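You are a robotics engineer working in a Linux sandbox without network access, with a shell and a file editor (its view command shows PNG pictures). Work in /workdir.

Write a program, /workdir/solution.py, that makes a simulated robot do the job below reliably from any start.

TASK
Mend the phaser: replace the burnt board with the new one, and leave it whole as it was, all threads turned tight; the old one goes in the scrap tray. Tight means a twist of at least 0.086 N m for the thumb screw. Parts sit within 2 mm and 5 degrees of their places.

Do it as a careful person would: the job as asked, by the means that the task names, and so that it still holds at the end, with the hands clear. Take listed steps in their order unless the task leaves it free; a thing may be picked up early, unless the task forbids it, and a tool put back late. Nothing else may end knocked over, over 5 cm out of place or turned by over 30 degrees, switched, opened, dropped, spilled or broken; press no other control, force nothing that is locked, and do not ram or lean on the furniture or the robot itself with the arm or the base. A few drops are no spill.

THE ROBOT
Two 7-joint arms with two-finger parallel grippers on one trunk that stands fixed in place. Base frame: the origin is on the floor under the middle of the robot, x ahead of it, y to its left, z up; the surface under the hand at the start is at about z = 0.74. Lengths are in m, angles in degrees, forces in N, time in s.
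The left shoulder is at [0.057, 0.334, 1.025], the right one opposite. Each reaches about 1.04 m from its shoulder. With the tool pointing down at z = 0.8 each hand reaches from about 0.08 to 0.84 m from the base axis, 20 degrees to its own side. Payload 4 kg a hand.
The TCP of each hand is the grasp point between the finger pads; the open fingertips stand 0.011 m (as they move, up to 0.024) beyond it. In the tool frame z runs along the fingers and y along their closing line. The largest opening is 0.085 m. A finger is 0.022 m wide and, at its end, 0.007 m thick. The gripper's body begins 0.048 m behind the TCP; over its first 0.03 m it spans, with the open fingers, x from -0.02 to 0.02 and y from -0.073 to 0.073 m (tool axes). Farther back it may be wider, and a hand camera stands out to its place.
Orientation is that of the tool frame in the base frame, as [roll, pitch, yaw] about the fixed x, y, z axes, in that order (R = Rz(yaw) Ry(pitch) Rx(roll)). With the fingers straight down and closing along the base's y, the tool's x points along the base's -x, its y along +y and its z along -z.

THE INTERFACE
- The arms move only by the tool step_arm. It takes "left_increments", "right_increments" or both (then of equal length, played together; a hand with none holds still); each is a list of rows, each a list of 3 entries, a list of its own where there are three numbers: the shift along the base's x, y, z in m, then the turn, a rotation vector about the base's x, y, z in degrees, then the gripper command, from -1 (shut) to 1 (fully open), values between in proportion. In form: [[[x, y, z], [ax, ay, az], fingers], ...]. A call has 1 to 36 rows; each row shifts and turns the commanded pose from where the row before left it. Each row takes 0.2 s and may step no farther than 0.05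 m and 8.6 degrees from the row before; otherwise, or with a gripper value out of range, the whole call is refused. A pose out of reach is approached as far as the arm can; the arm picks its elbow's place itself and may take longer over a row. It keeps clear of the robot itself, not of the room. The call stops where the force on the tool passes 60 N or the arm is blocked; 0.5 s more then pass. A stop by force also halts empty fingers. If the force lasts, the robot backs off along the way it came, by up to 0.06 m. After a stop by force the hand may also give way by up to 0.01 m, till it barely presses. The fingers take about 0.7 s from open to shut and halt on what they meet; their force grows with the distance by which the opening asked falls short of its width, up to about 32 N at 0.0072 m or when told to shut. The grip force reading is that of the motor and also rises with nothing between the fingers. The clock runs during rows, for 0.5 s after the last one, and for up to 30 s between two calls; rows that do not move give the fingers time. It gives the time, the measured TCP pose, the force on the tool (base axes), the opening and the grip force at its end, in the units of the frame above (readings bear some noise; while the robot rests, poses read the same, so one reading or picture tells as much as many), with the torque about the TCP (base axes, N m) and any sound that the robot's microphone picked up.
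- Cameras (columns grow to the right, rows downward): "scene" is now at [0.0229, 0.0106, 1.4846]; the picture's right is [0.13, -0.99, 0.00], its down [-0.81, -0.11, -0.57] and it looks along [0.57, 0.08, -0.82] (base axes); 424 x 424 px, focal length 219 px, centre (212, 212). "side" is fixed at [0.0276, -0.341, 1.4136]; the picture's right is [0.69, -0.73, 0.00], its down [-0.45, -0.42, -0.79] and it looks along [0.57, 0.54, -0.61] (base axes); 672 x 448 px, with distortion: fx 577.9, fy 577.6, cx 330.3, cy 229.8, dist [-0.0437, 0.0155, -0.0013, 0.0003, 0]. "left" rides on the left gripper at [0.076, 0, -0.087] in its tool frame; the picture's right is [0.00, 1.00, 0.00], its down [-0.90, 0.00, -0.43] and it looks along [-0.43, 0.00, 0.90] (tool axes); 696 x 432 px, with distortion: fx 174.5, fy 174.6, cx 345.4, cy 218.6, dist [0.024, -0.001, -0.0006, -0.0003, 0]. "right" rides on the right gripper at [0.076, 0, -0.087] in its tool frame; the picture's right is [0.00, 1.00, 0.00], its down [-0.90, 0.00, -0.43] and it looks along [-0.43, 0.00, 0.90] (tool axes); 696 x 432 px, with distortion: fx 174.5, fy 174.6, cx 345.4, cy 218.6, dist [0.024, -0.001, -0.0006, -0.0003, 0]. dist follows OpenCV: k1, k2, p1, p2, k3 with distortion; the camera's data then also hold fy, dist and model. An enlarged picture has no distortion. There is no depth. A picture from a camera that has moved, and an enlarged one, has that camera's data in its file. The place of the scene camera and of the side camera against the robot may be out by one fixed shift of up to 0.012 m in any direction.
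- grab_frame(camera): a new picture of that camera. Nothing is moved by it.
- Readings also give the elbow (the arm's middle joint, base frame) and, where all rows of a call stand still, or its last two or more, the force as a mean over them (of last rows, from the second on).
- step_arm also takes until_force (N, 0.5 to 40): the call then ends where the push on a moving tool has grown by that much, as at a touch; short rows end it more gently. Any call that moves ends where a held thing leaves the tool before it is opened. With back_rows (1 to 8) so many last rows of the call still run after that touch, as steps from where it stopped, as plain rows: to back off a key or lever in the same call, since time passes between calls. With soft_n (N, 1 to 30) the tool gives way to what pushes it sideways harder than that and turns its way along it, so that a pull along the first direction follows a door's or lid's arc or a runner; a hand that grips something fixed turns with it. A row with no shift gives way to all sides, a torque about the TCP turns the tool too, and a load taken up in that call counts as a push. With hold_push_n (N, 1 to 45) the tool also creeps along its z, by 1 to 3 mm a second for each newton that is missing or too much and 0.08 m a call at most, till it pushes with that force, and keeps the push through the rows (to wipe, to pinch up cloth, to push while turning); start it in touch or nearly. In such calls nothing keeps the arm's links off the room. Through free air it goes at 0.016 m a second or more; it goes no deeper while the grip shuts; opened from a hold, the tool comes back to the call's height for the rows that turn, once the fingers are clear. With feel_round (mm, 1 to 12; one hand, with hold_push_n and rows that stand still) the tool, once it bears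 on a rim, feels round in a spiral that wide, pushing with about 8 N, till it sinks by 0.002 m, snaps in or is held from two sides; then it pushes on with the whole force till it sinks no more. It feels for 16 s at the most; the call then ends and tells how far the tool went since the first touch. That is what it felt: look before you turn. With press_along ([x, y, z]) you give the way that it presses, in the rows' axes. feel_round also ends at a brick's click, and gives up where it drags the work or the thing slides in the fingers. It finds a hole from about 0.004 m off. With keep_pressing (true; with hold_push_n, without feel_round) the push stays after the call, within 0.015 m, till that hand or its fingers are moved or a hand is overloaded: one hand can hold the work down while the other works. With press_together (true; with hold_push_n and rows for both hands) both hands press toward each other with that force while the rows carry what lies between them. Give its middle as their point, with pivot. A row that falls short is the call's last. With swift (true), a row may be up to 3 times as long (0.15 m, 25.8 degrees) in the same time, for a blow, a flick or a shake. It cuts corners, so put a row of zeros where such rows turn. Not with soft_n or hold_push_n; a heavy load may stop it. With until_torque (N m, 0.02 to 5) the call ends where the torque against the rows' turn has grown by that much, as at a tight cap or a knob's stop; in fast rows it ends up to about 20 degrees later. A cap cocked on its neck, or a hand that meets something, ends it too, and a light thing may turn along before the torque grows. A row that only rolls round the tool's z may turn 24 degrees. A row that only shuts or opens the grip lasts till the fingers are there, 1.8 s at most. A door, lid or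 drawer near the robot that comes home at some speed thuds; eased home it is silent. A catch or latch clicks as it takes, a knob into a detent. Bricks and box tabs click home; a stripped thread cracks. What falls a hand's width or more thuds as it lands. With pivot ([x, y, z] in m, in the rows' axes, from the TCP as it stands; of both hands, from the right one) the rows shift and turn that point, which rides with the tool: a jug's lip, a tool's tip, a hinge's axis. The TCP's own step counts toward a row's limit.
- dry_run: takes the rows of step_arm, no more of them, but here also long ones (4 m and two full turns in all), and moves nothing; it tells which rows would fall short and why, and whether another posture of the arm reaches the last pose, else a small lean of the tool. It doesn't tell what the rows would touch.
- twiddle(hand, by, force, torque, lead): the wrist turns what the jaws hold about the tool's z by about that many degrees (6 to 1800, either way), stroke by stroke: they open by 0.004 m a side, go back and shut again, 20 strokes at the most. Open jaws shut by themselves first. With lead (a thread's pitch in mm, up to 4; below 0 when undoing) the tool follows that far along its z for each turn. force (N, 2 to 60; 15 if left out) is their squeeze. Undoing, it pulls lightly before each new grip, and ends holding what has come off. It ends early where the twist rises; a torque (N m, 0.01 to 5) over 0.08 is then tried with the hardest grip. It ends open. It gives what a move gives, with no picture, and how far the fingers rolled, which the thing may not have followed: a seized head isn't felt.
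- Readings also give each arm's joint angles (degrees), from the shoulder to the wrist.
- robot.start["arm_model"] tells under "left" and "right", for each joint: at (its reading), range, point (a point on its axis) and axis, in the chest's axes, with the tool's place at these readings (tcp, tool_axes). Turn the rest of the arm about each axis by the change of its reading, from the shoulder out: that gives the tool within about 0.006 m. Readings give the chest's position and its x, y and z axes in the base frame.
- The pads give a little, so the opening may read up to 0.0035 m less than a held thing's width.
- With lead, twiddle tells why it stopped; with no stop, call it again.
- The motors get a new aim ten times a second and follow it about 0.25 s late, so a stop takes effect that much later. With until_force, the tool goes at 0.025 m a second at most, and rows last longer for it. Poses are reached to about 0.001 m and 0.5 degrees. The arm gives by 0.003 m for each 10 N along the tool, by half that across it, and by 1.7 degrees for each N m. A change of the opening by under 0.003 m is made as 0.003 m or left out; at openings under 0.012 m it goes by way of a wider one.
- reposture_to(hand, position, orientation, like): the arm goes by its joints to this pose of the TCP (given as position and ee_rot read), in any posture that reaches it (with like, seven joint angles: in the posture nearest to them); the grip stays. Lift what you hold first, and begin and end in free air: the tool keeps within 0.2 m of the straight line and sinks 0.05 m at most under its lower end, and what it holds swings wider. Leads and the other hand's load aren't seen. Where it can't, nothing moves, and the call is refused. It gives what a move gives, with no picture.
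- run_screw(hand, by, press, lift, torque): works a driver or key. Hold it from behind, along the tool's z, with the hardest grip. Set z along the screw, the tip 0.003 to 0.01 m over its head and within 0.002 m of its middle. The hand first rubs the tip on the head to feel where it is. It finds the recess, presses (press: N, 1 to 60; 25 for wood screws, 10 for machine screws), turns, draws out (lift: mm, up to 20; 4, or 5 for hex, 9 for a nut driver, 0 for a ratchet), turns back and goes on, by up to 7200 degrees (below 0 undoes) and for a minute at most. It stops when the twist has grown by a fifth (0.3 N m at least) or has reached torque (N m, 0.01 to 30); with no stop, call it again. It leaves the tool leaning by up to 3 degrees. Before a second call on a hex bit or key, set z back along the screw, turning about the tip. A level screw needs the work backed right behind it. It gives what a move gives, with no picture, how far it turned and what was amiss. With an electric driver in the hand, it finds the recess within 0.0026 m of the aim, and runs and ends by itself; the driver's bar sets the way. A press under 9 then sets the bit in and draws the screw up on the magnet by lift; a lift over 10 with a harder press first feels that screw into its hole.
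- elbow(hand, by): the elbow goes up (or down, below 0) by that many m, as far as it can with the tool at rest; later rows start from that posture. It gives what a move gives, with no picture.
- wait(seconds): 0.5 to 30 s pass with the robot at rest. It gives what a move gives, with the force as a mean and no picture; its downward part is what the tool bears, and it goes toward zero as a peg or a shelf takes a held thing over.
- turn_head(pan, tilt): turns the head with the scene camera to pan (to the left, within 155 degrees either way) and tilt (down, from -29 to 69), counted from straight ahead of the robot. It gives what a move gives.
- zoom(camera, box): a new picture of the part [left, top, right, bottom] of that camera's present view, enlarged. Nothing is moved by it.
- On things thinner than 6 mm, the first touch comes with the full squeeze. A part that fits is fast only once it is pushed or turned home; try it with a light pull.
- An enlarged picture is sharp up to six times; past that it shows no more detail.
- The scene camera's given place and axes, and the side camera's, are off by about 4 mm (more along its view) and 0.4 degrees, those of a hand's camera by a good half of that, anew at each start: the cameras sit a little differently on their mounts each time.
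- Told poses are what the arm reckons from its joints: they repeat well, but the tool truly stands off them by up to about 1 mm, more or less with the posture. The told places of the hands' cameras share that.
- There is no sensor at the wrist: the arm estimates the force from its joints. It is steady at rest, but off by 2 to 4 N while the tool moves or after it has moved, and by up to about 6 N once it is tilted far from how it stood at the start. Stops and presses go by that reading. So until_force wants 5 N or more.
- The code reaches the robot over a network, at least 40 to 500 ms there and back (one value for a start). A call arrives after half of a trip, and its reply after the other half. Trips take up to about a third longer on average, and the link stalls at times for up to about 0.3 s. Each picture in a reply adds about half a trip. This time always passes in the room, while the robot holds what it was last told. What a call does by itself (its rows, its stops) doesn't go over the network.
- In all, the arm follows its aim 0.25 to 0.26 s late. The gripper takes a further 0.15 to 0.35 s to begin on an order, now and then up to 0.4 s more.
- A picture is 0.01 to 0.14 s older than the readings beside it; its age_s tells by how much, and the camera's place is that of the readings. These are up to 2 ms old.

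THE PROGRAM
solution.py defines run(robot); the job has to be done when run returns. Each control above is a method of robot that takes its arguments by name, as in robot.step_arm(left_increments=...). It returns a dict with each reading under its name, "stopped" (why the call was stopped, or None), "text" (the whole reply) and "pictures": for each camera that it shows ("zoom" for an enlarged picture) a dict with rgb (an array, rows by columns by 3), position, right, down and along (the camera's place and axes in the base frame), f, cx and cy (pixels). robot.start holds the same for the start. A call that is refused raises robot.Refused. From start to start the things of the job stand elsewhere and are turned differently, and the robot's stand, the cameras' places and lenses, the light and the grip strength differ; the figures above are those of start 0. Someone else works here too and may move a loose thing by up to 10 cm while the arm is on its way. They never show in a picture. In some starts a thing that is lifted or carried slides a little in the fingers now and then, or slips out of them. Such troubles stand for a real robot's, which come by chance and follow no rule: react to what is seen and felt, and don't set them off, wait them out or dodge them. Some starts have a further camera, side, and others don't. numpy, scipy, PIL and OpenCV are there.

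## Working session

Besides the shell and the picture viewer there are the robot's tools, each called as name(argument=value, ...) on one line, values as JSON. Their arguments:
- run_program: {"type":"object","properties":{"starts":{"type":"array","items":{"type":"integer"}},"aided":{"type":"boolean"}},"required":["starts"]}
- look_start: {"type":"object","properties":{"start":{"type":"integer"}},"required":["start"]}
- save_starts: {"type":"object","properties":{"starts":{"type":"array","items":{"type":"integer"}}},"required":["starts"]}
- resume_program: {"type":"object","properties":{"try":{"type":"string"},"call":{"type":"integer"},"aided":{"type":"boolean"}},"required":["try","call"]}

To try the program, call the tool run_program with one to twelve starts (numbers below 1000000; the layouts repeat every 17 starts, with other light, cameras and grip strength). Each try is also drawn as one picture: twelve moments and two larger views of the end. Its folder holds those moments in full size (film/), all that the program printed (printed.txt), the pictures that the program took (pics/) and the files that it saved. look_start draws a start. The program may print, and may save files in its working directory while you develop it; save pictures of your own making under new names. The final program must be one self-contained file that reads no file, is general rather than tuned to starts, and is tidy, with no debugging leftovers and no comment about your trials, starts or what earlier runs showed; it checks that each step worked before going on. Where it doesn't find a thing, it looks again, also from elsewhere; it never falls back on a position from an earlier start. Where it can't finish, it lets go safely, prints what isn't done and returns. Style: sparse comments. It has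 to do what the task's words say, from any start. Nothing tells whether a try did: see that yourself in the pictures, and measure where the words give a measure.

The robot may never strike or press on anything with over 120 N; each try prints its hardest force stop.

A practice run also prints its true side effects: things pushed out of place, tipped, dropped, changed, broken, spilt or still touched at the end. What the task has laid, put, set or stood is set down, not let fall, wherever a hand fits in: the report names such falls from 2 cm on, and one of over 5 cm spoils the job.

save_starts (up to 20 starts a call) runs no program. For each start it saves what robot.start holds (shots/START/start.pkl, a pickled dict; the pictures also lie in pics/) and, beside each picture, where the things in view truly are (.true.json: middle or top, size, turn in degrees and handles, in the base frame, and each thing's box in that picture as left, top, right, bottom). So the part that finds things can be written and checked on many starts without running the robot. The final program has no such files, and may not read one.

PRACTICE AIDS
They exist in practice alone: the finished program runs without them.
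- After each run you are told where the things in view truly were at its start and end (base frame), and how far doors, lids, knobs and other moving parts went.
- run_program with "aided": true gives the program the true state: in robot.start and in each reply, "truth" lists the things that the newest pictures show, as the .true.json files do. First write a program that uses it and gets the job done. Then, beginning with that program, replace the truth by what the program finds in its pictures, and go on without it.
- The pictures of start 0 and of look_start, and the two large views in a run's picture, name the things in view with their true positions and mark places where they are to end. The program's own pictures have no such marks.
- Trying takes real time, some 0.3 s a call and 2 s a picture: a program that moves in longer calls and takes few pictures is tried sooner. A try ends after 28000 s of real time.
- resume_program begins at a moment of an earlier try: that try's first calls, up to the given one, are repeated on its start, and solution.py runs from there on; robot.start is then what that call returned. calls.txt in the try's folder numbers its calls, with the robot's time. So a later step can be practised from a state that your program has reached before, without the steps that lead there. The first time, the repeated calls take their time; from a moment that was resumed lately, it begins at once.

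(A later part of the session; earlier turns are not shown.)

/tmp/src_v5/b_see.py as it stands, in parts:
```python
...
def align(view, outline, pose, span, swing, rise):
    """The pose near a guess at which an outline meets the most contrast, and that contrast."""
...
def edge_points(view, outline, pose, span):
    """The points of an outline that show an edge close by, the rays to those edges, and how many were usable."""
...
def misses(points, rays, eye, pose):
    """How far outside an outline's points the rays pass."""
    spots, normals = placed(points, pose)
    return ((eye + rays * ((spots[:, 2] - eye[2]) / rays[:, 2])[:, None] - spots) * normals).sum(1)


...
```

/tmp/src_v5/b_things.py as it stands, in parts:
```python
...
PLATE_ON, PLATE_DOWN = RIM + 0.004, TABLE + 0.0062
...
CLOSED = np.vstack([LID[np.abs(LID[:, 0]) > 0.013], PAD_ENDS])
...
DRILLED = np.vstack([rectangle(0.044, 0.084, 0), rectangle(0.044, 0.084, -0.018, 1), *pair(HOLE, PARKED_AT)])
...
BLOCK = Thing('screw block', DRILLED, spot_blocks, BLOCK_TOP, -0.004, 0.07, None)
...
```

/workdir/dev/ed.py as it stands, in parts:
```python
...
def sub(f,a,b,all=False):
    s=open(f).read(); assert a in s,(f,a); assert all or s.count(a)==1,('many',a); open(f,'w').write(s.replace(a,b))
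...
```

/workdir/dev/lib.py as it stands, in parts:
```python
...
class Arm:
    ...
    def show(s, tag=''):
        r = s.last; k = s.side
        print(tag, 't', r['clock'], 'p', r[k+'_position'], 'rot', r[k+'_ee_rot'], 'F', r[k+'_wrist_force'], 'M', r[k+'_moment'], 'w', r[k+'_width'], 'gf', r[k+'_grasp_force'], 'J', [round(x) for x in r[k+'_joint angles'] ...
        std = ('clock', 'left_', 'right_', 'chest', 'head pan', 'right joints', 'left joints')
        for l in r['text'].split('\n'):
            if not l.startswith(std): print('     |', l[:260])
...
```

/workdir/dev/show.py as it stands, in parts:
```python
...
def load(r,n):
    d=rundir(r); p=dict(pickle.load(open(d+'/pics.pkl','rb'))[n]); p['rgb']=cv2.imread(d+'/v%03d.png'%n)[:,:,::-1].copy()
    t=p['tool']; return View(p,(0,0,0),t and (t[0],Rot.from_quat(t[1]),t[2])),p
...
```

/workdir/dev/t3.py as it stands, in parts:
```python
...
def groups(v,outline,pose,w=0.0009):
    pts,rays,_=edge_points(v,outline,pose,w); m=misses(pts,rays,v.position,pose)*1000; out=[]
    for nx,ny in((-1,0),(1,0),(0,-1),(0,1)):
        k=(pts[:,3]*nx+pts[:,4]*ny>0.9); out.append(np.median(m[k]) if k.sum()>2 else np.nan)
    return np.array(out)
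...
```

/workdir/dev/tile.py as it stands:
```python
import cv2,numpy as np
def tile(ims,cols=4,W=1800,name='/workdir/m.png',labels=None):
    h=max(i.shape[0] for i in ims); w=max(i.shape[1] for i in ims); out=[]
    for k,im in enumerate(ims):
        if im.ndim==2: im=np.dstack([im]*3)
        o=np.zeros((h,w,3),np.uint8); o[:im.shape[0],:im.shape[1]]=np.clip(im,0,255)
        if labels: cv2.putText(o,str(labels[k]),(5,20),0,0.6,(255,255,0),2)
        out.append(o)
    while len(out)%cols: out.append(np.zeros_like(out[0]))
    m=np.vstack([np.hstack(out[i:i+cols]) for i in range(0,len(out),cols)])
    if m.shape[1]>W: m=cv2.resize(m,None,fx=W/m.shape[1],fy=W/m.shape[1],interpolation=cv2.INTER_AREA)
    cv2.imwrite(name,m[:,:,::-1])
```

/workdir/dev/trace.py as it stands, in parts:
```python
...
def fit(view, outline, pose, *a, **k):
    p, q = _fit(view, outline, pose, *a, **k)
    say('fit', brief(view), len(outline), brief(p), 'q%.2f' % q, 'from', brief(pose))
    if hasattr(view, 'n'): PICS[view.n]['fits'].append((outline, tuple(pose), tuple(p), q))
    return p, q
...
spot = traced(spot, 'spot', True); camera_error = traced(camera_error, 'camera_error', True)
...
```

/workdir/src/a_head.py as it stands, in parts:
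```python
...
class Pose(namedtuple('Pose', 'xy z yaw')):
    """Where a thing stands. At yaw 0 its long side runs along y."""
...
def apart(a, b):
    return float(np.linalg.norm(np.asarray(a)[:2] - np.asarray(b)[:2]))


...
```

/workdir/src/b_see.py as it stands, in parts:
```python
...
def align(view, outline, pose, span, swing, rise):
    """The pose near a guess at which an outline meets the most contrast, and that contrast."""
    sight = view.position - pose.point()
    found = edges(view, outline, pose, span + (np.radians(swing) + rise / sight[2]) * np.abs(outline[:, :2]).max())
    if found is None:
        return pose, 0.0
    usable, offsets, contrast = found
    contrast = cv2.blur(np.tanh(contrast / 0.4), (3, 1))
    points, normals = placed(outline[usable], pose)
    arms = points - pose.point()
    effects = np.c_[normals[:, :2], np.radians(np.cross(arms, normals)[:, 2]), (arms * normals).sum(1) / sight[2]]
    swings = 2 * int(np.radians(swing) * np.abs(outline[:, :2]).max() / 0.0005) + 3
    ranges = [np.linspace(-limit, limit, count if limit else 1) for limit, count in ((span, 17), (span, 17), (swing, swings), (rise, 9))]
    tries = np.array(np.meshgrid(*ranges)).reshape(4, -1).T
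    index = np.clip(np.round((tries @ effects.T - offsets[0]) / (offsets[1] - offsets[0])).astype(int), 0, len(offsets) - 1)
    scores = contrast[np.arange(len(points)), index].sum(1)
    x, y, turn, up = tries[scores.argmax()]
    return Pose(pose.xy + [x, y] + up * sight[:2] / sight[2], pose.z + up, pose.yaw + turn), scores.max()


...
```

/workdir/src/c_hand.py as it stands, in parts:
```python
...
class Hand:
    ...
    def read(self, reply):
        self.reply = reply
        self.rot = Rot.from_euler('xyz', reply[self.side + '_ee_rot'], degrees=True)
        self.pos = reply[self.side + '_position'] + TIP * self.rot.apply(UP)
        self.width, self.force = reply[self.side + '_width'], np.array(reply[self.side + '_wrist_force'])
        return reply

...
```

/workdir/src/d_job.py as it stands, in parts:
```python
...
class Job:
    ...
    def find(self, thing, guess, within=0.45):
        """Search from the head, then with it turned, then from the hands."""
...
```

View /workdir/m.png

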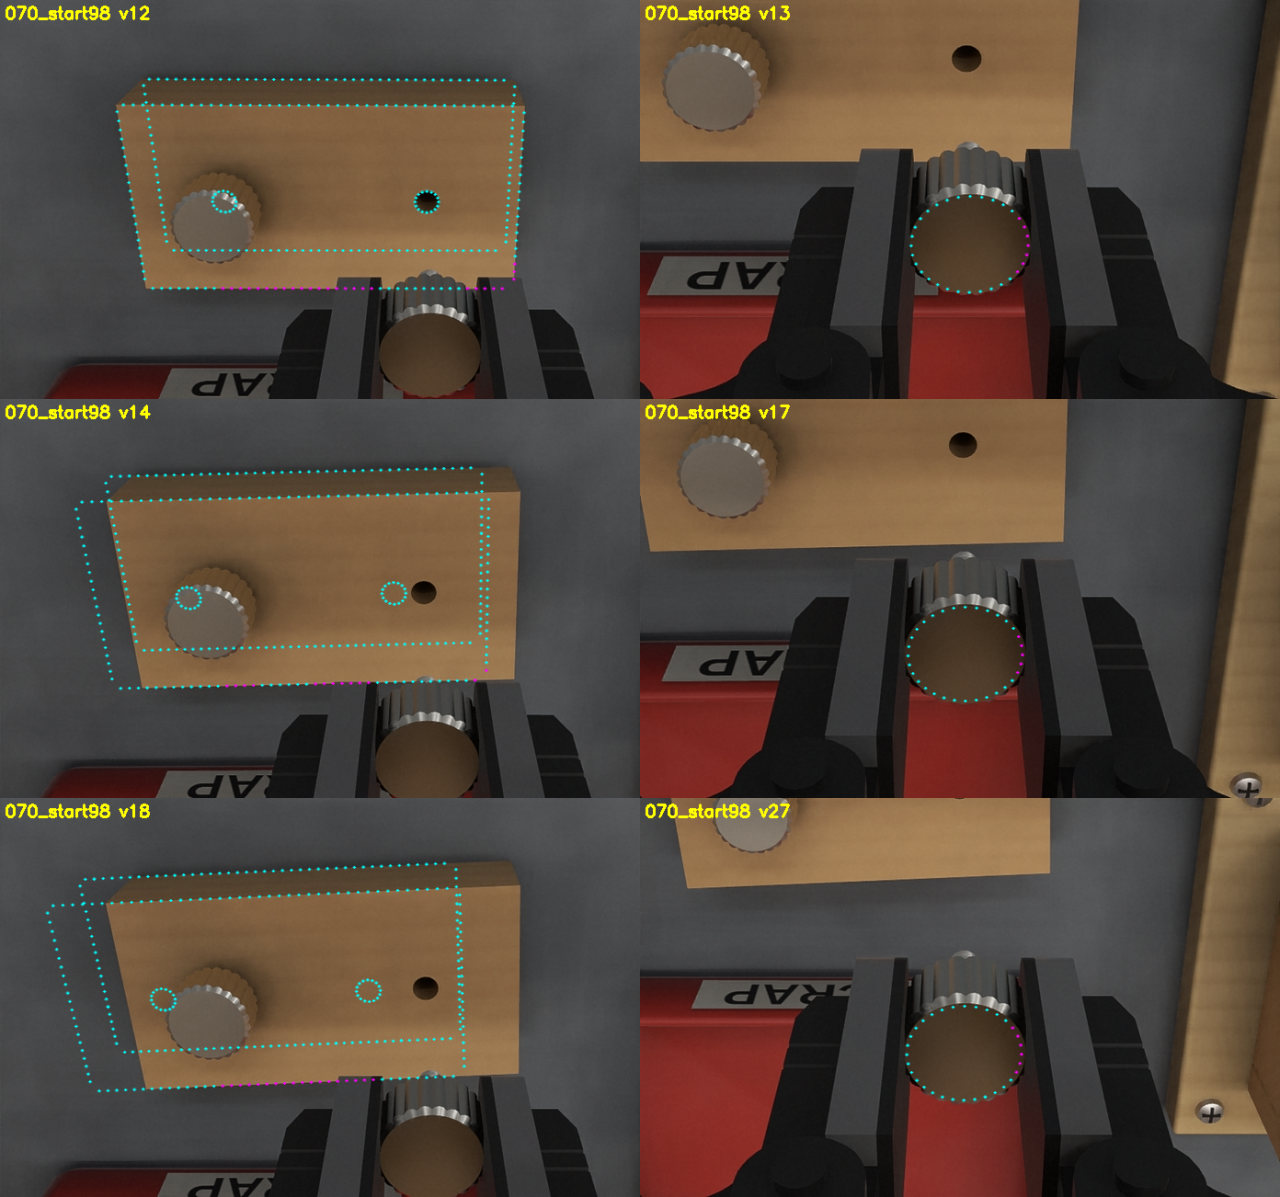

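```bash
cd /workdir; grep -n "probe  L" -A4 runs/070_start98/log.txt | cut -c1-140; cat > /tmp/scr.py <<'E'
import glob,re,numpy as np
rows=[]
for d in sorted(glob.glob('/workdir/runs/0[3-7]*_start*')):
    try: L=open(d+'/log.txt').read().split('\n')
    except: continue
    step=None;i=0;tw=None;pk=None
    for i,l in enumerate(L):
        m=re.search(r'STEP (\d)',l)
        if m: step=int(m.group(1))
        m=re.search(r'pick  . thumb screw <([-\d.]+) ([-\d.]+)',l)
        if m: pk=np.array([float(m.group(1)),float(m.group(2))]); tw=None
        m=re.search(r"'by': -720.*?\} \[\s*([-\d.]+)\s+([-\d.]+)\s+([-\d.]+)\s*\] \[[-\d.]+, [-\d.]+, ([-\d.]+)\]",l)
        if m: tw=[float(x) for x in m.groups()]
        if 'check_grip' in l and step in (1,2,7,8):
            m=re.search(r'head v\d+ <([-\d.]+) ([-\d.]+) .*from <([-\d.]+) ([-\d.]+)',L[i+1])
            if not m: continue
            a=[float(x) for x in m.groups()]; zs=[]
            for k in range(i+3,min(i+60,len(L))):
                if 'carry_to' in L[k] or 'STEP' in L[k] or 'strokes' in L[k]: break
                if 'over goal' in L[k]:
                    mm=re.search(r"\} \[\s*([-\d.]+)\s+([-\d.]+)\s+([-\d.]+)",L[k-1])
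                    zs.append((float(mm.group(3)) if mm else None,float(L[k].split()[-1])))
            off=None
            if tw and pk is not None:
                y=np.radians(-(tw[3]-180)); dd=pk-tw[:2]; off=np.round([np.cos(y)*dd[0]-np.sin(y)*dd[1],np.sin(y)*dd[0]+np.cos(y)*dd[1]],1)
            rows.append((d[-12:],step,round(a[0]-a[2],1),round(a[1]-a[3],1),off,zs))
for r in rows:
    if len(r[5])!=1 or abs(r[2])>1.1: print(*r)
print(len(rows))
import pickle; pickle.dump(rows,open('/tmp/scr.pkl','wb'))
for steps in ((1,2),(7,8)):
    R=[r for r in rows if r[1] in steps and len(r[5])==1 and r[5][0][0]]
    dx=np.array([r[2] for r in R]); z=np.array([r[5][0][0] for r in R]); print(steps,len(R),'dx sd',dx.std(),'z',z.mean(),z.std(),'slope',np.polyfit(dx,z,1),np.corrcoef(dx,z)[0,1])
R=[r for r in rows if r[4] is not None]; print('pred',np.corrcoef([r[2] for r in R],[r[4][0] for r in R])[0,1],np.polyfit([r[4][0] for r in R],[r[2] for r in R],1),np.std([r[4][0] for r in R]))
E
python /tmp/scr.py
```

```text
26:   40 #20    probe  L [0.6496 0.0903 0.8205]
27-   46 #23     * l {'until_force': 6} [649.7  90.4 820.5] [180.0, -0.2, -180.0] F [0.2, 0.6, 0.6] w 0.0 stopped in row 10 (left hand): the
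28-   48 #24     * l {'until_force': 6} [649.7  90.2 820.5] [180.0, -0.2, -180.0] F [0.0, 0.5, 0.4] w 0.0 stopped in row 4 (left hand): the 
29-   49 #25    -> -2.778e-05
30-   49 #25   -> <649.6 90.3 807.5 y-0.3>
/045_start62 1 0.0 -0.5 [1.1 0.2] []
/045_start62 2 1.5 0.0 [0.9 0.8] []
/045_start62 7 -0.4 0.5 None []
/045_start62 8 -0.5 0.5 None []
/045_start63 1 -1.1 -0.2 [-0.3  0.2] []
/045_start63 2 -0.1 -0.1 [ 0.1 -0.6] []
/045_start63 7 0.5 -0.4 None []
/045_start63 8 -0.5 -0.3 None []
/045_start64 1 -1.3 -0.4 [-0.5  0.8] []
/045_start64 2 0.1 0.1 [-1.3  0.1] []
/045_start64 7 0.0 -0.1 None []
/045_start64 8 0.5 -0.4 None []
/045_start65 1 1.0 0.0 [0.1 0.9] []
/045_start65 2 -0.1 -0.5 [0.2 1.2] []
/045_start65 7 -0.4 -0.7 None []
/045_start65 8 -0.4 0.1 None []
/045_start66 1 -0.2 0.3 [ 0.2 -0.1] []
/045_start66 2 1.1 0.3 [0.9 2.6] []
/045_start66 7 0.2 -0.7 None []
/045_start66 8 0.5 0.0 None []
/045_start67 1 -0.8 0.2 [ 0.6 -0.5] []
/045_start67 2 -0.4 0.2 [-1.   0.1] []
/045_start67 7 0.1 -0.6 None []
/045_start67 8 0.0 -0.1 None []
/045_start68 1 -0.2 0.5 [-0.2  0.5] []
/045_start68 2 -0.3 0.5 [-0.1  1.3] []
/045_start68 7 -0.8 1.4 None []
/045_start68 8 -0.1 0.8 None []
/045_start69 1 0.8 0.9 [ 1.2 -0.3] []
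/045_start69 2 -0.4 0.8 [0.  1.3] []
/045_start69 7 -0.4 1.7 None []
/045_start69 8 -0.1 1.0 None []
/045_start70 1 -1.9 -0.4 [-0.4  0. ] []
/045_start70 2 -0.7 -0.3 [0.4 1.4] []
/045_start70 7 -0.2 -0.3 None []
/045_start70 8 -0.3 -0.7 None []
/045_start71 1 -0.4 0.2 [-0.  -0.4] []
/045_start71 2 1.4 -0.1 [ 0.1 -0.2] []
/045_start71 7 -0.4 0.8 None []
/045_start71 8 0.3 -0.6 None []
/045_start72 1 -0.1 -1.0 [0.6 0.4] []
/045_start72 2 0.2 -0.5 [-0.5 -0.8] []
/045_start72 7 -0.3 -0.9 None []
/045_start72 8 0.1 -0.8 None []
/045_start73 1 -0.7 0.1 [0.5 0.8] []
/045_start73 2 -0.7 0.0 [-0.9 -0.9] []
/045_start73 7 -1.0 0.6 None []
/045_start73 8 -0.2 -0.1 None []
/066_start74 1 0.2 0.8 [ 1.2 -0.3] []
/066_start74 7 -0.6 -0.8 None []
/066_start74 8 -0.7 0.2 None []
/066_start75 1 0.7 0.7 [0.8 0.6] []
/066_start75 2 0.8 0.2 [ 0.1 -0.5] []
/066_start75 7 -0.7 -0.5 None []
/066_start75 8 0.0 -0.1 None []
/066_start76 1 -1.6 0.5 [-0.5  0.6] []
/066_start76 2 -0.2 0.3 [1.4 0.2] []
/066_start76 7 -0.1 0.0 None []
/066_start76 8 -0.2 0.4 None []
/066_start77 1 -0.5 0.4 [-0.8  0.2] []
/066_start77 2 -1.2 -0.4 [ 0.2 -1.1] []
/066_start77 7 -0.4 -0.4 None []
/066_start77 8 -0.1 -0.4 None []
/066_start78 1 0.5 0.2 [0.3 0.8] []
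/066_start78 2 -0.2 0.3 [ 0.7 -0.3] []
/066_start78 7 -0.4 -0.6 None []
/066_start78 8 -0.4 -0.1 None []
/066_start79 1 -0.3 0.5 [-0.5 -0.6] []
/066_start79 2 0.3 -0.3 [-0.2 -0.2] []
/066_start79 7 -0.4 -1.0 None []
/066_start79 8 -0.5 -0.7 None []
/066_start80 1 -0.7 0.2 [0.1 0.9] []
/066_start80 2 0.0 -0.1 [ 0.6 -0.2] []
/066_start80 7 -0.1 -0.4 None []
/066_start80 8 -0.8 -0.7 None []
/066_start81 1 -0.4 0.4 [0.1 1.5] []
/066_start82 1 0.2 0.3 [1.1 0.1] []
/066_start82 2 -0.7 0.2 [-0.8 -0.9] []
/066_start82 7 -0.6 -0.4 None []
/066_start82 8 0.0 -0.1 None []
/066_start83 1 0.0 0.2 [-0.3 -0.2] []
/066_start83 2 0.8 0.2 [-0.  -0.1] []
/066_start83 7 -1.1 -0.1 None []
/066_start83 8 -0.4 -0.4 None []
/066_start84 1 -0.2 0.6 [ 0.4 -0.6] []
/066_start84 2 0.2 0.2 [ 0.1 -0. ] []
/066_start84 7 0.1 0.1 None []
/066_start84 8 -0.4 0.2 None []
/066_start85 1 -0.4 1.0 [-0.7 -0.2] []
/066_start85 2 -1.1 0.2 [0.2 0.2] []
/066_start85 7 -0.1 -0.3 None []
/066_start85 8 -0.4 -0.7 None []
/069_start81 1 -0.9 0.2 [0.9 0. ] []
/069_start81 2 0.2 0.3 [0.6 0.2] []
/069_start81 7 -0.1 0.6 None []
/069_start81 8 -0.7 0.2 None []
/070_start86 2 2.1 0.0 [1.1 0.7] [(757.7, 0.6)]
/070_start89 2 -1.3 -0.1 [-0.6  0.2] [(759.9, -1.5)]
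/070_start95 8 -1.2 -0.5 None [(817.8, -1.3)]
/070_start98 2 -1.9 0.9 [-1.1 -0.3] [(767.9, 5.4), (757.9, -4.6)]
/070_start98 2 -0.1 -0.2 [-1.1 -0.3] [(768.2, 5.6), (757.9, -4.7)]
/070_start98 2 -0.6 0.2 [-1.1 -0.3] [(768.1, 4.7), (768.1, 4.7), (768.0, 4.6), (767.9, 4.5), (768.0, 4.6), (767.9, 4.5), (768.1, 4.7), (767.9, 4.5), (768.0, 4.6)]
140
(1, 2) 21 dx sd 0.8121805145462533 z 759.0904761904764 0.5116776905014496 slope [-2.80371262e-01  7.59141210e+02] -0.44503029883651496
(7, 8) 20 dx sd 0.5156549233741495 z 817.885 0.23081377775168826 slope [-1.85596089e-01  8.17831177e+02] -0.41463528675722117
pred 0.4483529738539241 [ 0.49383354 -0.1383065 ] 0.7127585084430944
```

```bash
cd /workdir; cp -r src /tmp/src_v6; cat dev/ed.py; cat > /tmp/e1.py <<'E'
exec(open('/workdir/dev/ed.py').read())
sub(S,"""    swings = 2 * int(np.radians(swing) * np.abs(outline[:, :2]).max() / 0.0005) + 3
    ranges = [np.linspace(-limit, limit, count if limit else 1) for limit, count in ((span, 17), (span, 17), (swing, swings), (rise, 9))]
""","""    shifts, swings = 2 * max(round(span / 0.0005), 8) + 1, 2 * int(np.radians(swing) * np.abs(outline[:, :2]).max() / 0.0005) + 3
    ranges = [np.linspace(-limit, limit, count if limit else 1)
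              for limit, count in ((span, shifts), (span, shifts), (swing, swings), (rise, 9))]
""")
E
python /tmp/e1.py; cat > /tmp/tb.py <<'E'
import sys,time; sys.argv=['x']; 
exec(open('/workdir/dev/show.py').read().split("if __name__")[0])
bad=0;n=0;T=0
for d in sorted(glob.glob('/workdir/runs/0[4-7]*_start*')):
    try: P=pickle.load(open(d+'/pics.pkl','rb'))
    except: continue
    r=d.split('/')[-1]
    for k in (P if isinstance(P,dict) else range(len(P))):
        for o,g,f,q in P[k]['fits']:
            if len(o)==280:
                v,p=load(r,k); f=Pose(*f); t=time.time()
                import __main__
                rough=spot(v,BLOCK,f,0.04)
                if rough is None: print(r,k,'nospot'); continue
                a=align(v,DRILLED,rough,0.009,4,0)[0]; pose,share=fit(v,DRILLED,a,0.003,2,0); T+=time.time()-t; n+=1
                if apart(pose.xy,f.xy)>0.0003 or share<0.62: print(r,k,'old %.2f new %.2f'%(q,share),(pose.xy-f.xy)*1000,'from spot',(pose.xy-rough.xy)*1000)
print(n,T/n)
E
python /tmp/tb.py
```

```text
import re
A,S,T,H,J=['/workdir/src/%s.py'%f for f in ('a_head','b_see','b_things','c_hand','d_job')]
def sub(f,a,b,all=False):
    s=open(f).read(); assert a in s,(f,a); assert all or s.count(a)==1,('many',a); open(f,'w').write(s.replace(a,b))
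def repl(f,name,new):
    s=open(f).read()
    m=re.search(r'^    def %s\(.*?(?=\n\n    def |\n\n    # |\n\n\n|\n\Z)'%name,s,re.S|re.M) or re.search(r'^def %s\(.*?(?=\n\n\n|\n\Z)'%name,s,re.S|re.M); assert m,name
    new=new.strip('\n'); open(f,'w').write(s[:m.start()]+new+s[m.end():] if new else s[:m.start()].rstrip('\n')+s[m.end():])
043_start54 12 old 0.53 new 0.51 [ 0. -0.] from spot [0.9 0.6]
044_start55 12 old 0.65 new 0.61 [ 0.   -0.01] from spot [0.9  0.59]
045_start71 29 old 0.61 new 0.58 [-0.01  0.01] from spot [0.59 0.01]
066_start74 12 old 0.63 new 0.56 [-0.    0.38] from spot [0.9  0.98]
070_start96 29 old 0.63 new 0.62 [-0. -0.] from spot [ 0.6 -0. ]
070_start98 14 old 0.48 new 0.77 [-0.11  6.38] from spot [0.78 0.58]
070_start98 18 old 0.42 new 0.74 [-0.55 12.18] from spot [0.63 0.63]
070_start98 20 old 0.43 new 0.71 [-0.53 11.58] from spot [0.66 0.58]
070_start98 22 old 0.39 new 0.74 [-0.55 12.09] from spot [0.61 0.55]
070_start98 24 old 0.47 new 0.73 [-0.25  5.48] from spot [0.6  0.49]
070_start98 26 old 0.51 new 0.75 [ 0.24 -5.28] from spot [0.57 0.47]
171 0.17507736724719666
```

```bash
cd /workdir; cat dev/trace.py | head -120; cat > /tmp/t6.py <<'E'
import sys,time,re; sys.argv=['x']; 
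exec(open('/workdir/dev/show.py').read().split("if __name__")[0])
def six(views,poses,wr):
    found=[edge_points(v,CLOSED,p,0.0008) for v,p in zip(views,poses)]
    xy,yaw=np.mean([p.xy for p in poses],axis=0),poses[0].yaw
    def res(v):
        out=[]
        for view,(pts,rays,_) in zip(views,found):
            R=view.tool[1]; Q=Rot.from_rotvec(R.apply(v[3:6]),degrees=True)
            out.append(1000*misses(pts,Q.apply(rays),view.position+R.apply(v[:3]/1000),Pose(xy+v[6:8]/1000,PLATE_ON,yaw+v[8])))
        return np.r_[np.concatenate(out),wr*v[3:5],0.3*v[5]]
    r=least_squares(res,np.zeros(9)); r=least_squares(res,r.x,loss='cauchy',f_scale=0.2)
    return r.x,np.sqrt(np.mean(np.minimum(r.fun[:-3]**2,0.09)))
out=[]
for d in sorted(glob.glob('/workdir/runs/0[4-7]*_start*')):
    r=d.split('/')[-1]
    if r[:3] not in ('045','066','070'): continue
    L=open(d+'/log.txt').read()
    for side in 'LR':
        m=re.search(r'calibrate  %s.*?-> \(v(\d+) v(\d+)\)'%side,L,re.S)
        if not m: continue
        vs=[load(r,int(k)) for k in m.groups()]
        if not all(p['fits'] for v,p in vs): continue
        views=[v for v,p in vs]; poses=[Pose(*p['fits'][0][2]) for v,p in vs]
        x0,e0=six(views,poses,1000); x,e=six(views,poses,0.1)
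        dy=[float(a)-float(b) for a,b in re.findall(r'check_grip  %s\n.*head v\d+ <[-\d.]+ ([-\d.]+) .*from <[-\d.]+ ([-\d.]+)'%side,L)]
        dx=[float(a)-float(b) for a,b in re.findall(r'check_grip  %s\n.*head v\d+ <([-\d.]+) .*from <([-\d.]+)'%side,L[L.find('STEP 7'):])] if 'STEP 7' in L else []
        print(r,side,'e %.3f %.3f'%(e0,e),x0[:3],x[:3],x[3:6],'dy',np.round(dy,1),'dx',np.round(dx,1))
        if dy: out.append((x[3],np.median(dy)))
o=np.array(out); print(np.corrcoef(o.T)[0,1],np.polyfit(*o.T,1),o.std(0))
E
python /tmp/t6.py
```

```text
# ---- development tracing
import pickle, functools, traceback, sys
np.set_printoptions(precision=1, suppress=True, linewidth=250)
LOG = open('log.txt', 'w'); DEPTH = [0]; STATE = dict(clock=0, truth=[], n=0, calls=0); PICS = []
def say(*a):
    print('%5.0f #%d' % (STATE['clock'], STATE['calls']), ' ' * DEPTH[0], *a, file=LOG, flush=True)
def brief(x):
    if isinstance(x, Pose): return '<%.1f %.1f %.1f y%.1f>' % (*x.xy * 1000, x.z * 1000, x.yaw)
    if isinstance(x, Hand): return x.side[0].upper()
    if isinstance(x, Thing): return x.name
    if isinstance(x, View): return 'v%s' % getattr(x, 'n', '?')
    if isinstance(x, (Grasp, Job)): return ''
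    if isinstance(x, np.ndarray): return '' if x.ndim > 1 else '[' + ' '.join('%.4f' % v for v in x) + ']'
    if isinstance(x, (tuple, list)): return '(' + ' '.join(brief(v) for v in x[:6]) + ')'
    if isinstance(x, float): return '%.4g' % x
    if callable(x): return getattr(x, '__name__', '')
    return str(x)
def tr():
    return '; '.join('%s %s y%.0f t%.0f' % (t['name'].split()[0], ' '.join('%.0f' % (c * 1000) for c in t['centre']), t['yaw'] + 90, t.get('tilt', 0)) for t in STATE['truth']
        if 'centre' in t and t['name'] in ('back plate', 'new board', 'burnt board', 'thumb screw', 'phaser pedal', 'screw block'))
class Spy:
    def __init__(s, robot): s.r = robot; s.Refused = robot.Refused; s.start = robot.start
    def __getattr__(s, name):
        def call(**k):
            r = getattr(s.r, name)(**k); STATE['calls'] += 1
            STATE['clock'] = r.get('clock', STATE['clock'])
            if r.get('pictures') and 'truth' in r: STATE['truth'] = r['truth']['things'] if isinstance(r['truth'], dict) else r['truth']
            if name == 'zoom' and STATE['calls'] < 10: say('zoom keys', list(r))
            opts = {a: b for a, b in k.items() if 'increments' not in a}
            if name in ('twiddle', 'reposture_to') or (name == 'step_arm' and (opts or r.get('stopped') or 'heard' in r['text'] or 'reach' in r['text'])):
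                side = k.get('hand') or ('left' if 'left_increments' in k else 'right')
                std = ('clock', 'left_', 'right_', 'chest', 'head pan', 'right joints', 'left joints')
                extra = ' | '.join(l[:60] if 'changed by as much' in l else l[:330] for l in r['text'].split('\n') if not l.startswith(std))
                say('*', side[0], opts, np.array(r[side + '_position']) * 1000 - [0, 0, 24], r[side + '_ee_rot'], 'F', r[side + '_wrist_force'], 'w', r[side + '_width'], extra)
            return r
        return call
def traced(f, name, quiet=False):
    @functools.wraps(f)
    def g(*a, **k):
        if not quiet: say(name, *[brief(x) for x in a])
        DEPTH[0] += 1
        try: r = f(*a, **k)
        except Lost as e: say('LOST in', name, brief(e.args)); raise
        finally: DEPTH[0] -= 1
        if quiet: say(name, *[brief(x) for x in a], '->', brief(r))
        elif r is not None: say('->', brief(r))
        return r
    return g
for _n, _f in list(vars(Job).items()):
    if callable(_f) and _n not in ('__init__', 'other', 'park', 'travel', 'hover', 'nearer', 'steps', 'screw_hand', 'plate_hand', 'board_grips', 'overview', 'patiently', 'release', 'carry'): setattr(Job, _n, traced(_f, _n))
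_fit = fit
def fit(view, outline, pose, *a, **k):
    p, q = _fit(view, outline, pose, *a, **k)
    say('fit', brief(view), len(outline), brief(p), 'q%.2f' % q, 'from', brief(pose))
    if hasattr(view, 'n'): PICS[view.n]['fits'].append((outline, tuple(pose), tuple(p), q))
    return p, q
_mh = measure_head
def measure_head(view, guess, *a):
    p = _mh(view, guess, *a); say('head', brief(view), brief(p), 'from', brief(guess))
    if p and hasattr(view, 'n'): PICS[view.n]['fits'].append((circle(0.0074, HEAD_TOP), tuple(guess), tuple(p), 1))
    return p
_spot, _tri = spot, triangulate
def triangulate(*a):
    global spot
    t, spot = spot, _spot
    try: r = _tri(*a)
    finally: spot = t
    say('triangulate', brief(a), '->', brief(r)); return r
spot = traced(spot, 'spot', True); camera_error = traced(camera_error, 'camera_error', True)
def keep(v):
    v.n = len(PICS); cv2.imwrite('v%03d.png' % v.n, v.rgb[:, :, ::-1])
    PICS.append(dict(position=v.position, right=v.axes[0], down=v.axes[1], along=v.axes[2], f=v.focal[0], fy=v.focal[1], cx=v.centre[0], cy=v.centre[1], dist=v.dist,
        tool=v.tool and (v.tool[0], v.tool[1].as_quat(), v.tool[2]), truth=STATE['truth'], fits=[]))
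    if STATE['truth']: say('   T v%d' % v.n, tr())
    return v
_look, _over, _settle = Hand.look, Job.overview, Hand.settle
Hand.look = lambda s, *a, **k: keep(_look(s, *a, **k))
Job.overview = lambda s, *a, **k: keep(_over(s, *a, **k))
def settle(s, p):
    _settle(s, p); say('settled', (s.pos - p) * 1000, 'lean', s.lean, 'yaw %.1f' % s.yaw, 'J', [round(x) for x in s.reply[s.side + '_joint angles']])
Hand.settle = settle
_move = Hand.move
def move(s, *a, **k):
    _move(s, *a, **k)
    if k.get('step') == 0.001: say('pressed', s.pos * 1000, 'aim', s.aim * 1000, 'F', s.reply[s.side + '_wrist_force'])
Hand.move = move
_press = Hand.press
def press(s, *a, **k):
    p0, a0, n = s.pos.copy(), s.aim.copy(), STATE['calls']; _press(s, *a, **k)
    say('press', s.side[0], a[0], 'n', STATE['calls'] - n, 'dpos', (s.pos - p0) * 1000, 'daim', (s.aim - a0) * 1000, 'F', s.force)
Hand.press = press
_untwist = Hand.untwist
def untwist(s):
    j = [round(x) for x in s.reply[s.side + '_joint angles']]; _untwist(s); k = [round(x) for x in s.reply[s.side + '_joint angles']]
    if STATE.get(s.side) != k: say('home', s.side[0], j, *(['UNTWISTED', k] if k != j else []))
    STATE[s.side] = k
Hand.untwist = untwist
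_touch = Hand.touch
def touch(s, z, *a):
    r = _touch(s, z, *a)
    if sys._getframe(1).f_code.co_name == 'insert': say('over goal', s.held.thing.name[:4], '%.1f' % ((s.pos[2] - z - 0.005) * 1000))
    return r
Hand.touch = touch
SAVED = {}
def snapshot(job):
    return dict(job={k: v for k, v in vars(job).items() if k not in ('robot', 'hands', 'left', 'right')},
        hands=[{k: v for k, v in vars(h).items() if k not in ('robot', 'wide', 'reply')} for h in job.hands])
def plain(x):
    if isinstance(x, Held): return ('raw', None)
    if isinstance(x, Pose): return ('Pose', [x.xy.tolist(), float(x.z), float(x.yaw)])
    if isinstance(x, Rot): return ('Rot', x.as_quat().tolist())
    if isinstance(x, np.ndarray): return ('arr', x.tolist())
    if isinstance(x, dict): return ('dict', [(k, plain(v)) for k, v in x.items()])
    if isinstance(x, (tuple, list)): return (type(x).__name__ if type(x) in (tuple, list) else 'tuple', [plain(v) for v in x])
    if isinstance(x, (np.floating, np.integer, np.bool_)): return ('raw', x.item())
    return ('raw', x if x is None or isinstance(x, (int, float, str, bool)) else None)
def unplain(p):
    k, v = p
045_start62 L e 0.088 0.083 [-1.16 -0.64 -0.1 ] [-1.84 -0.58 -0.54] [ 0.02  0.22 -0.03] dy [] dx []
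045_start62 R e 0.054 0.053 [ 0.37 -0.65  2.05] [ 0.59 -0.79  2.19] [-0.04 -0.07 -0.01] dy [-0.5  0.   0.5  0.5] dx [-0.4 -0.5]
045_start63 L e 0.042 0.041 [-1.26  0.6   6.49] [-1.5   0.6   6.34] [-0.    0.08  0.01] dy [] dx []
045_start63 R e 0.062 0.062 [ 2.44 -1.37 -2.98] [ 2.2  -1.46 -3.14] [-0.03  0.08 -0.01] dy [-0.2 -0.1 -0.4 -0.3] dx [ 0.5 -0.5]
045_start64 L e 0.063 0.061 [ 1.61 -0.56  3.76] [ 1.88 -0.67  3.94] [-0.03 -0.09  0.01] dy [ 0.1 -0.1] dx [0.]
045_start64 R e 0.064 0.052 [ 2.36 -4.75 -1.41] [ 1.51 -4.83 -2.  ] [ 0.03  0.28 -1.1 ] dy [-0.4 -0.4] dx [0.5]
045_start65 L e 0.065 0.061 [ 1.93 -1.21 -1.24] [ 1.57 -0.76 -1.46] [0.14 0.12 0.03] dy [] dx []
045_start65 R e 0.071 0.066 [-2.77 -3.94  2.95] [-2.95 -3.39  2.8 ] [ 0.17  0.06 -0.03] dy [ 0.  -0.5 -0.7  0.1] dx [-0.4 -0.4]
045_start66 L e 0.072 0.071 [ 1.24 -1.9   0.03] [ 1.57 -2.03  0.25] [-0.04 -0.11  0.04] dy [] dx []
045_start66 R e 0.054 0.051 [-4.05  1.3   1.5 ] [-4.07  0.89  1.49] [-0.13  0.01  0.01] dy [ 0.3  0.3 -0.7  0. ] dx [0.2 0.5]
045_start67 L e 0.072 0.065 [1.63 0.86 3.77] [1.16 1.29 3.47] [0.12 0.16 0.08] dy [] dx []
045_start67 R e 0.075 0.064 [-0.99  1.34  1.52] [-1.68  0.67  1.07] [-0.21  0.23  0.05] dy [ 0.2  0.2 -0.6 -0.1] dx [0.1 0. ]
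045_start68 L e 0.077 0.076 [ 1.8   0.82 -1.1 ] [ 1.8   0.56 -1.09] [-0.08 -0.   -0.02] dy [] dx []
045_start68 R e 0.050 0.048 [-2.78  0.21  2.25] [-2.88 -0.12  2.19] [-0.1   0.03  0.01] dy [0.5 0.5 1.4 0.8] dx [-0.8 -0.1]
045_start69 L e 0.051 0.049 [ 0.49  0.25 -0.28] [ 0.59 -0.01 -0.22] [-0.07 -0.03 -0.06] dy [] dx []
045_start69 R e 0.078 0.072 [ 0.21 -0.45  0.46] [ 0.55 -0.98  0.68] [-0.16 -0.11 -0.03] dy [0.9 0.8 1.7 1. ] dx [-0.4 -0.1]
045_start70 L e 0.090 0.089 [-2.48  1.07  3.25] [-2.63  0.82  3.14] [-0.08  0.05  0.04] dy [] dx []
045_start70 R e 0.067 0.064 [-0.1  -4.39 -1.41] [-0.72 -4.53 -1.78] [-0.04  0.2  -0.01] dy [-0.4 -0.3 -0.3 -0.7] dx [-0.2 -0.3]
045_start71 L e 0.057 0.056 [-0.1  -0.71 -0.38] [-0.1  -0.86 -0.38] [-0.05 -0.   -0.01] dy [] dx []
045_start71 R e 0.070 0.054 [-2.2  -0.35  1.76] [-1.51 -0.99  2.23] [-0.21 -0.23 -0.  ] dy [ 0.2 -0.1  0.8 -0.6] dx [-0.4  0.3]
045_start72 L e 0.044 0.041 [-0.44  0.09  2.22] [-0.4   0.5   2.25] [ 0.11 -0.01  0.61] dy [] dx []
045_start72 R e 0.089 0.068 [-1.27 -3.38 -2.02] [-1.15 -2.14 -2.  ] [ 0.37 -0.03 -0.03] dy [-1.  -0.5 -0.9 -0.8] dx [-0.3  0.1]
045_start73 L e 0.119 0.110 [ 0.97 -0.94 -1.56] [-0.17 -0.48 -2.3 ] [0.14 0.37 0.05] dy [] dx []
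045_start73 R e 0.089 0.050 [ 1.51 -0.24  0.97] [-0.06 -0.91 -0.03] [-0.22  0.52 -0.01] dy [ 0.1  0.   0.6 -0.1] dx [-1.  -0.2]
066_start74 L e 0.054 0.053 [-0.69  1.15  2.39] [-0.92  1.29  2.23] [ 0.04  0.08 -0.  ] dy [-0.8] dx [-0.6]
066_start74 R e 0.055 0.050 [-4.47 -0.36  4.34] [-5.12 -0.31  3.95] [0.02 0.22 0.05] dy [0.8 0.2] dx [-0.7]
066_start75 L e 0.075 0.075 [ 2.87 -0.66 -1.64] [ 2.7  -0.71 -1.77] [-0.02  0.06 -0.01] dy [] dx []
066_start75 R e 0.054 0.049 [-3.45 -0.91  3.62] [-3.93 -1.1   3.34] [-0.06  0.16  0.  ] dy [ 0.7  0.2 -0.5 -0.1] dx [-0.7  0. ]
066_start76 L e 0.050 0.047 [-3.57  0.68  5.28] [-3.24  0.5   5.5 ] [-0.06 -0.11 -0.  ] dy [] dx []
066_start76 R e 0.049 0.041 [ 1.62 -1.51 -4.56] [ 1.68 -2.11 -4.53] [-0.18 -0.02  0.01] dy [0.5 0.3 0.  0.4] dx [-0.1 -0.2]
066_start77 L e 0.080 0.072 [1.93 2.24 2.3 ] [2.3  1.58 2.59] [-0.2  -0.13  0.32] dy [] dx []
066_start77 R e 0.039 0.033 [-0.06  0.2   4.11] [0.08 0.6  4.21] [ 0.12 -0.05  0.  ] dy [ 0.4 -0.4 -0.4 -0.4] dx [-0.4 -0.1]
066_start78 L e 0.070 0.053 [ 1.29  1.34 -2.77] [ 2.03  1.81 -2.29] [ 0.16 -0.24  0.16] dy [] dx []
066_start78 R e 0.032 0.028 [-1.97  1.16 -2.09] [-1.6   1.12 -1.86] [-0.01 -0.12 -0.01] dy [ 0.2  0.3 -0.6 -0.1] dx [-0.4 -0.4]
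066_start79 L e 0.064 0.033 [-0.19  4.16  3.51] [-0.46  2.98  3.29] [-0.36  0.09 -0.  ] dy [] dx []
066_start79 R e 0.040 0.040 [ 1.62 -1.63  0.05] [ 1.68 -1.71  0.08] [-0.02 -0.02 -0.01] dy [ 0.5 -0.3 -1.  -0.7] dx [-0.4 -0.5]
066_start80 L e 0.069 0.056 [ 0.33 -0.15 -4.82] [ 1.16  0.02 -4.34] [ 0.06 -0.26  0.02] dy [] dx []
066_start80 R e 0.049 0.048 [ 0.03 -0.56  0.3 ] [ 0.28 -0.54  0.45] [ 0.01 -0.08 -0.01] dy [ 0.2 -0.1 -0.4 -0.7] dx [-0.1 -0.8]
066_start81 L e 0.055 0.054 [-0.58 -1.97  5.84] [-0.51 -2.33  5.89] [-0.11 -0.02  0.03] dy [] dx []
066_start81 R e 0.044 0.040 [-1.16 -0.16  1.78] [-1.23 -0.73  1.75] [-0.11  0.02 -1.76] dy [0.4] dx []
066_start82 L e 0.050 0.036 [-2.56 -1.91  3.52] [-2.5  -1.15  3.52] [ 0.24 -0.02  0.01] dy [] dx []
066_start82 R e 0.067 0.050 [ 2.05 -0.79 -3.11] [ 1.28 -1.48 -3.62] [-0.2   0.25 -0.  ] dy [ 0.3  0.2 -0.4 -0.1] dx [-0.6  0. ]
066_start83 L e 0.115 0.104 [-1.77  0.19 -0.22] [-0.66 -0.66  0.58] [-0.26 -0.37  0.03] dy [] dx []
066_start83 R e 0.082 0.078 [ 0.46 -0.96  4.36] [ 0.91 -0.57  4.63] [ 0.12 -0.15 -0.06] dy [ 0.2  0.2 -0.1 -0.4] dx [-1.1 -0.4]
066_start84 L e 0.061 0.058 [0.11 0.69 1.39] [0.61 0.88 1.73] [ 0.06 -0.17 -0.04] dy [] dx []
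066_start84 R e 0.056 0.039 [ 1.21 -0.92 -0.26] [ 1.99 -1.4   0.24] [-0.16 -0.26  0.01] dy [0.6 0.2 0.1 0.2] dx [ 0.1 -0.4]
066_start85 L e 0.059 0.050 [-4.85  0.97  0.34] [-4.05  0.55  0.88] [-0.13 -0.27  0.01] dy [] dx []
066_start85 R e 0.083 0.075 [-0.7  -0.82 -3.03] [ 0.01 -1.22 -2.59] [-0.12 -0.23 -0.  ] dy [ 1.   0.2 -0.3 -0.7] dx [-0.1 -0.4]
070_start86 L e 0.044 0.044 [-1.55  0.14  3.49] [-1.58  0.16  3.47] [ 0.    0.01 -0.01] dy [] dx []
070_start86 R e 0.074 0.069 [-3.09 -1.57  1.88] [-2.6  -1.74  2.18] [-0.06 -0.16 -0.03] dy [ 0.6  0.   0.  -0.1] dx [ 0.5 -0.7]
070_start87 L e 0.058 0.044 [-0.3   0.86  1.39] [-1.09  0.53  0.89] [-0.1   0.26  0.02] dy [] dx []
070_start87 R e 0.182 0.166 [-0.18  2.82  1.28] [1.75 1.12 3.08] [-0.52 -0.7  -0.05] dy [] dx []
070_start88 L e 0.060 0.059 [ 1.08 -1.25 -2.83] [ 1.47 -1.21 -2.57] [ 0.01 -0.13  0.  ] dy [] dx []
070_start88 R e 0.054 0.039 [-0.21 -2.79  2.61] [ 0.5  -2.27  3.09] [ 0.15 -0.24  0.  ] dy [ 0.2 -0.1 -0.1  0. ] dx [-0.4 -0.4]
070_start89 L e 0.054 0.049 [ 0.38 -0.14 -0.13] [0.86 0.09 0.19] [ 0.05 -0.16  0.14] dy [] dx []
070_start89 R e 0.039 0.037 [ 1.33 -1.31 -0.33] [ 1.52 -1.48 -0.2 ] [-0.06 -0.06 -0.01] dy [ 0.  -0.1  0.  -0.1] dx [-1.  -0.7]
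070_start90 L e 0.108 0.056 [2.85 0.11 0.98] [ 0.88  0.11 -0.22] [0.01 0.63 0.  ] dy [] dx []
070_start90 R e 0.055 0.053 [-1.7  -0.23  1.02] [-1.85 -0.52  0.92] [-0.09  0.05  0.04] dy [ 0.   0.3 -0.1 -0.4] dx [0.2 0.2]
070_start91 L e 0.041 0.035 [-0.41 -0.26  0.8 ] [ 0.06 -0.09  1.11] [ 0.05 -0.15 -0.01] dy [-0.4 -0.2] dx [0.8]
070_start91 R e 0.053 0.037 [-1.04 -0.67 -1.71] [-0.12 -0.68 -1.13] [-0.  -0.3  0. ] dy [ 0.1 -0.5] dx [-0.3]
070_start92 L e 0.059 0.059 [ 0.5  -1.68 -2.  ] [ 0.5  -1.6  -1.99] [ 0.03 -0.    0.  ] dy [] dx []
070_start92 R e 0.056 0.046 [-1.64 -1.36  1.2 ] [-0.93 -0.97  1.66] [ 0.11 -0.24  0.  ] dy [ 0.2 -0.1 -1.3 -0.4] dx [-0.5  0.7]
070_start93 L e 0.045 0.042 [-1.31  1.54  4.21] [-1.73  1.48  3.93] [-0.02  0.14 -0.  ] dy [] dx []
070_start93 R e 0.072 0.060 [-0.59  2.22  0.38] [-1.02  1.41  0.07] [-0.25  0.14  0.02] dy [0.2 0.4 0.5 0.4] dx [-0.6 -0.5]
070_start94 L e 0.051 0.044 [-1.54 -1.75 -0.7 ] [-1.06 -1.8  -0.41] [ 0.02 -0.15 -0.11] dy [] dx []
070_start94 R e 0.059 0.058 [0.31 3.54 1.72] [0.48 3.31 1.81] [-0.07 -0.05  0.04] dy [-0.2  0.1 -1.  -0.3] dx [-0.6 -0.4]
070_start95 L e 0.079 0.077 [-0.53  1.3   2.65] [-1.03  1.45  2.3 ] [0.08 0.17 1.19] dy [] dx []
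070_start95 R e 0.066 0.045 [1.21 0.34 4.28] [0.11 0.66 3.52] [0.1  0.38 0.01] dy [-0.4 -0.6 -0.7 -0.5] dx [-0.1 -1.2]
070_start96 L e 0.085 0.051 [-0.83  0.31  0.17] [ 0.23 -1.    0.76] [-0.39 -0.34 -0.  ] dy [] dx []
070_start96 R e 0.067 0.067 [ 0.18 -0.07  2.01] [ 0.13 -0.01  1.99] [ 0.02  0.01 -0.08] dy [-0.1 -0.3 -0.5 -0.7] dx [-0.4 -0.4]
070_start98 L e 0.072 0.056 [-0.02 -0.59  0.15] [-0.14 -1.51  0.03] [-0.3   0.04  0.  ] dy [ 0.9 -0.2  0.2] dx []
070_start98 R e 0.073 0.072 [0.67 0.85 1.44] [0.76 0.6  1.49] [-0.07 -0.03 -0.19] dy [-0.5] dx []
-0.6038002375436023 [-1.68 -0.13] [0.13 0.37]
```

```bash
cd /workdir; cat > /tmp/t7.py <<'E'
exec(open('/tmp/t6.py').read().split("out=[]\nfor d")[0])
for ks in ((5,6),(7,8),(9,10),(11,12)):
    vs=[load('070_start87',k) for k in ks]; views=[v for v,p in vs]; poses=[Pose(*p['fits'][0][2]) for v,p in vs]
    for wr in (1000,0.1,0.01):
        x,e=six(views,poses,wr); print(ks,wr,x,'%.3f'%e)
    xy,yaw=np.mean([p.xy for p in poses],axis=0),poses[0].yaw
    if ks[0]==5:
      for view,pose in zip(views,poses):
        pts,rays,_=edge_points(view,CLOSED,pose,0.0008); R=view.tool[1]; Q=Rot.from_rotvec(R.apply(x[3:6]),degrees=True)
        m=1000*misses(pts,Q.apply(rays),view.position+R.apply(x[:3]/1000),Pose(xy+x[6:8]/1000,PLATE_ON,yaw+x[8]))
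        for name,sel in (('x+',pts[:,3]>0),('x-',pts[:,3]<0),('y+',(pts[:,4]>0)&(pts[:,2]==0)),('y-',(pts[:,4]<0)&(pts[:,2]==0)),('pad+',(pts[:,4]>0)&(pts[:,2]>0)),('pad-',(pts[:,4]<0)&(pts[:,2]>0))):
            print('  ',name,np.round(m[sel][::max(1,sel.sum()//10)],2))
E
python /tmp/t7.py; cat runs/070_start87/pics/000_right.json; echo; cat runs/070_start87/pics/000_left.json; cat runs/070_start87/pics/038_zoom.json
```

```text
(5, 6) 1000 [-0.18  2.82  1.28 -0.   -0.   -0.05 -0.36  0.06 -0.04] 0.182
(5, 6) 0.1 [ 1.75  1.12  3.08 -0.52 -0.7  -0.05 -0.37  0.13 -0.18] 0.166
(5, 6) 0.01 [ 1.78  1.12  3.1  -0.52 -0.71 -0.05 -0.37  0.13 -0.18] 0.166
   x+ [ 0.17  0.16  0.17  0.11  0.11  0.11  0.08  0.04 -0.02 -0.    0.03]
   x- [-0.05  0.05  0.04  0.04  0.08  0.03  0.05  0.15  0.1   0.15  0.12  0.13  0.08  0.13  0.13]
   y+ [-0.01  0.01  0.03  0.04  0.13  0.14  0.12]
   y- [0.08 0.1  0.14 0.08 0.11 0.1 ]
   pad+ [-0.01  0.    0.02  0.02  0.02  0.02  0.01  0.02  0.03  0.03  0.03  0.03  0.08]
   pad- [ 0.    0.02  0.02  0.06  0.02  0.02  0.05 -0.   -0.02  0.03 -0.03 -0.01  0.01]
   x+ [-0.57 -0.43 -0.47 -0.45 -0.47 -0.43 -0.41 -0.39 -0.48 -0.42 -0.38 -0.39]
   x- [ 0.05  0.03  0.02 -0.   -0.06 -0.1  -0.06 -0.11 -0.18 -0.12 -0.14 -0.2 ]
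   y+ [-0.87 -0.89 -0.88 -0.93 -0.96]
   y- [-0.55 -0.54 -0.51 -0.42 -0.41]
   pad+ [-0.46 -0.52 -0.51 -0.47 -0.48 -0.52 -0.51 -0.51 -0.51 -0.53 -0.53 -0.56]
   pad- [-0.09 -0.08 -0.05 -0.08 -0.12 -0.05 -0.06 -0.06 -0.02 -0.03 -0.03 -0.04 -0.04 -0.03]
(7, 8) 1000 [-0.19  2.89  0.64 -0.   -0.   -0.01 -0.11 -0.08 -0.14] 0.170
(7, 8) 0.1 [ 3.49  2.29  3.49 -0.2  -1.23 -0.02 -0.08 -0.08 -0.21] 0.163
(7, 8) 0.01 [ 3.52  2.28  3.51 -0.21 -1.24 -0.02 -0.08 -0.08 -0.21] 0.163
(9, 10) 1000 [-0.14  2.7   1.08 -0.   -0.    0.03  0.09  0.02 -0.05] 0.177
(9, 10) 0.1 [ 1.82 -1.03  2.26 -1.09 -0.59  0.02  0.12 -0.05 -0.34] 0.150
(9, 10) 0.01 [ 1.83 -1.05  2.28 -1.1  -0.6   0.02  0.12 -0.05 -0.35] 0.150
(11, 12) 1000 [-0.21  2.73  0.65 -0.   -0.   -0.01  0.4   0.16 -0.12] 0.163
(11, 12) 0.1 [ 1.14 -1.85  1.61 -1.22 -0.38 -0.03  0.34 -0.04 -0.4 ] 0.148
(11, 12) 0.01 [ 1.15 -1.89  1.62 -1.22 -0.39 -0.03  0.34 -0.04 -0.41] 0.148
{"position": [0.3821, -0.2932, 1.1894], "right": [0.0026, 1.0, 0.0032], "down": [0.9032, -0.0038, 0.4292], "along": [0.4292, 0.0017, -0.9032], "f": 174.5, "cx": 345.4, "cy": 218.6, "fy": 174.6, "dist": [0.024, -0.001, -0.0006, -0.0003, 0], "model": "radial", "age_s": 0.079}
{"position": [0.4425, 0.169, 1.1258], "right": [0.0002, 1.0, -0.0006], "down": [0.902, 0.0, 0.4318], "along": [0.4318, -0.0006, -0.902], "f": 174.5, "cx": 345.4, "cy": 218.6, "fy": 174.6, "dist": [0.024, -0.001, -0.0006, -0.0003, 0], "model": "radial", "age_s": 0.098}{"position": [0.6251, -0.0589, 0.9976], "right": [0.003, -1.0, -0.0036], "down": [-0.9041, -0.0043, 0.4273], "along": [-0.4274, 0.002, -0.9041], "f": 835.3, "cx": 344.9, "cy": 272.2, "age_s": 0.101}
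```

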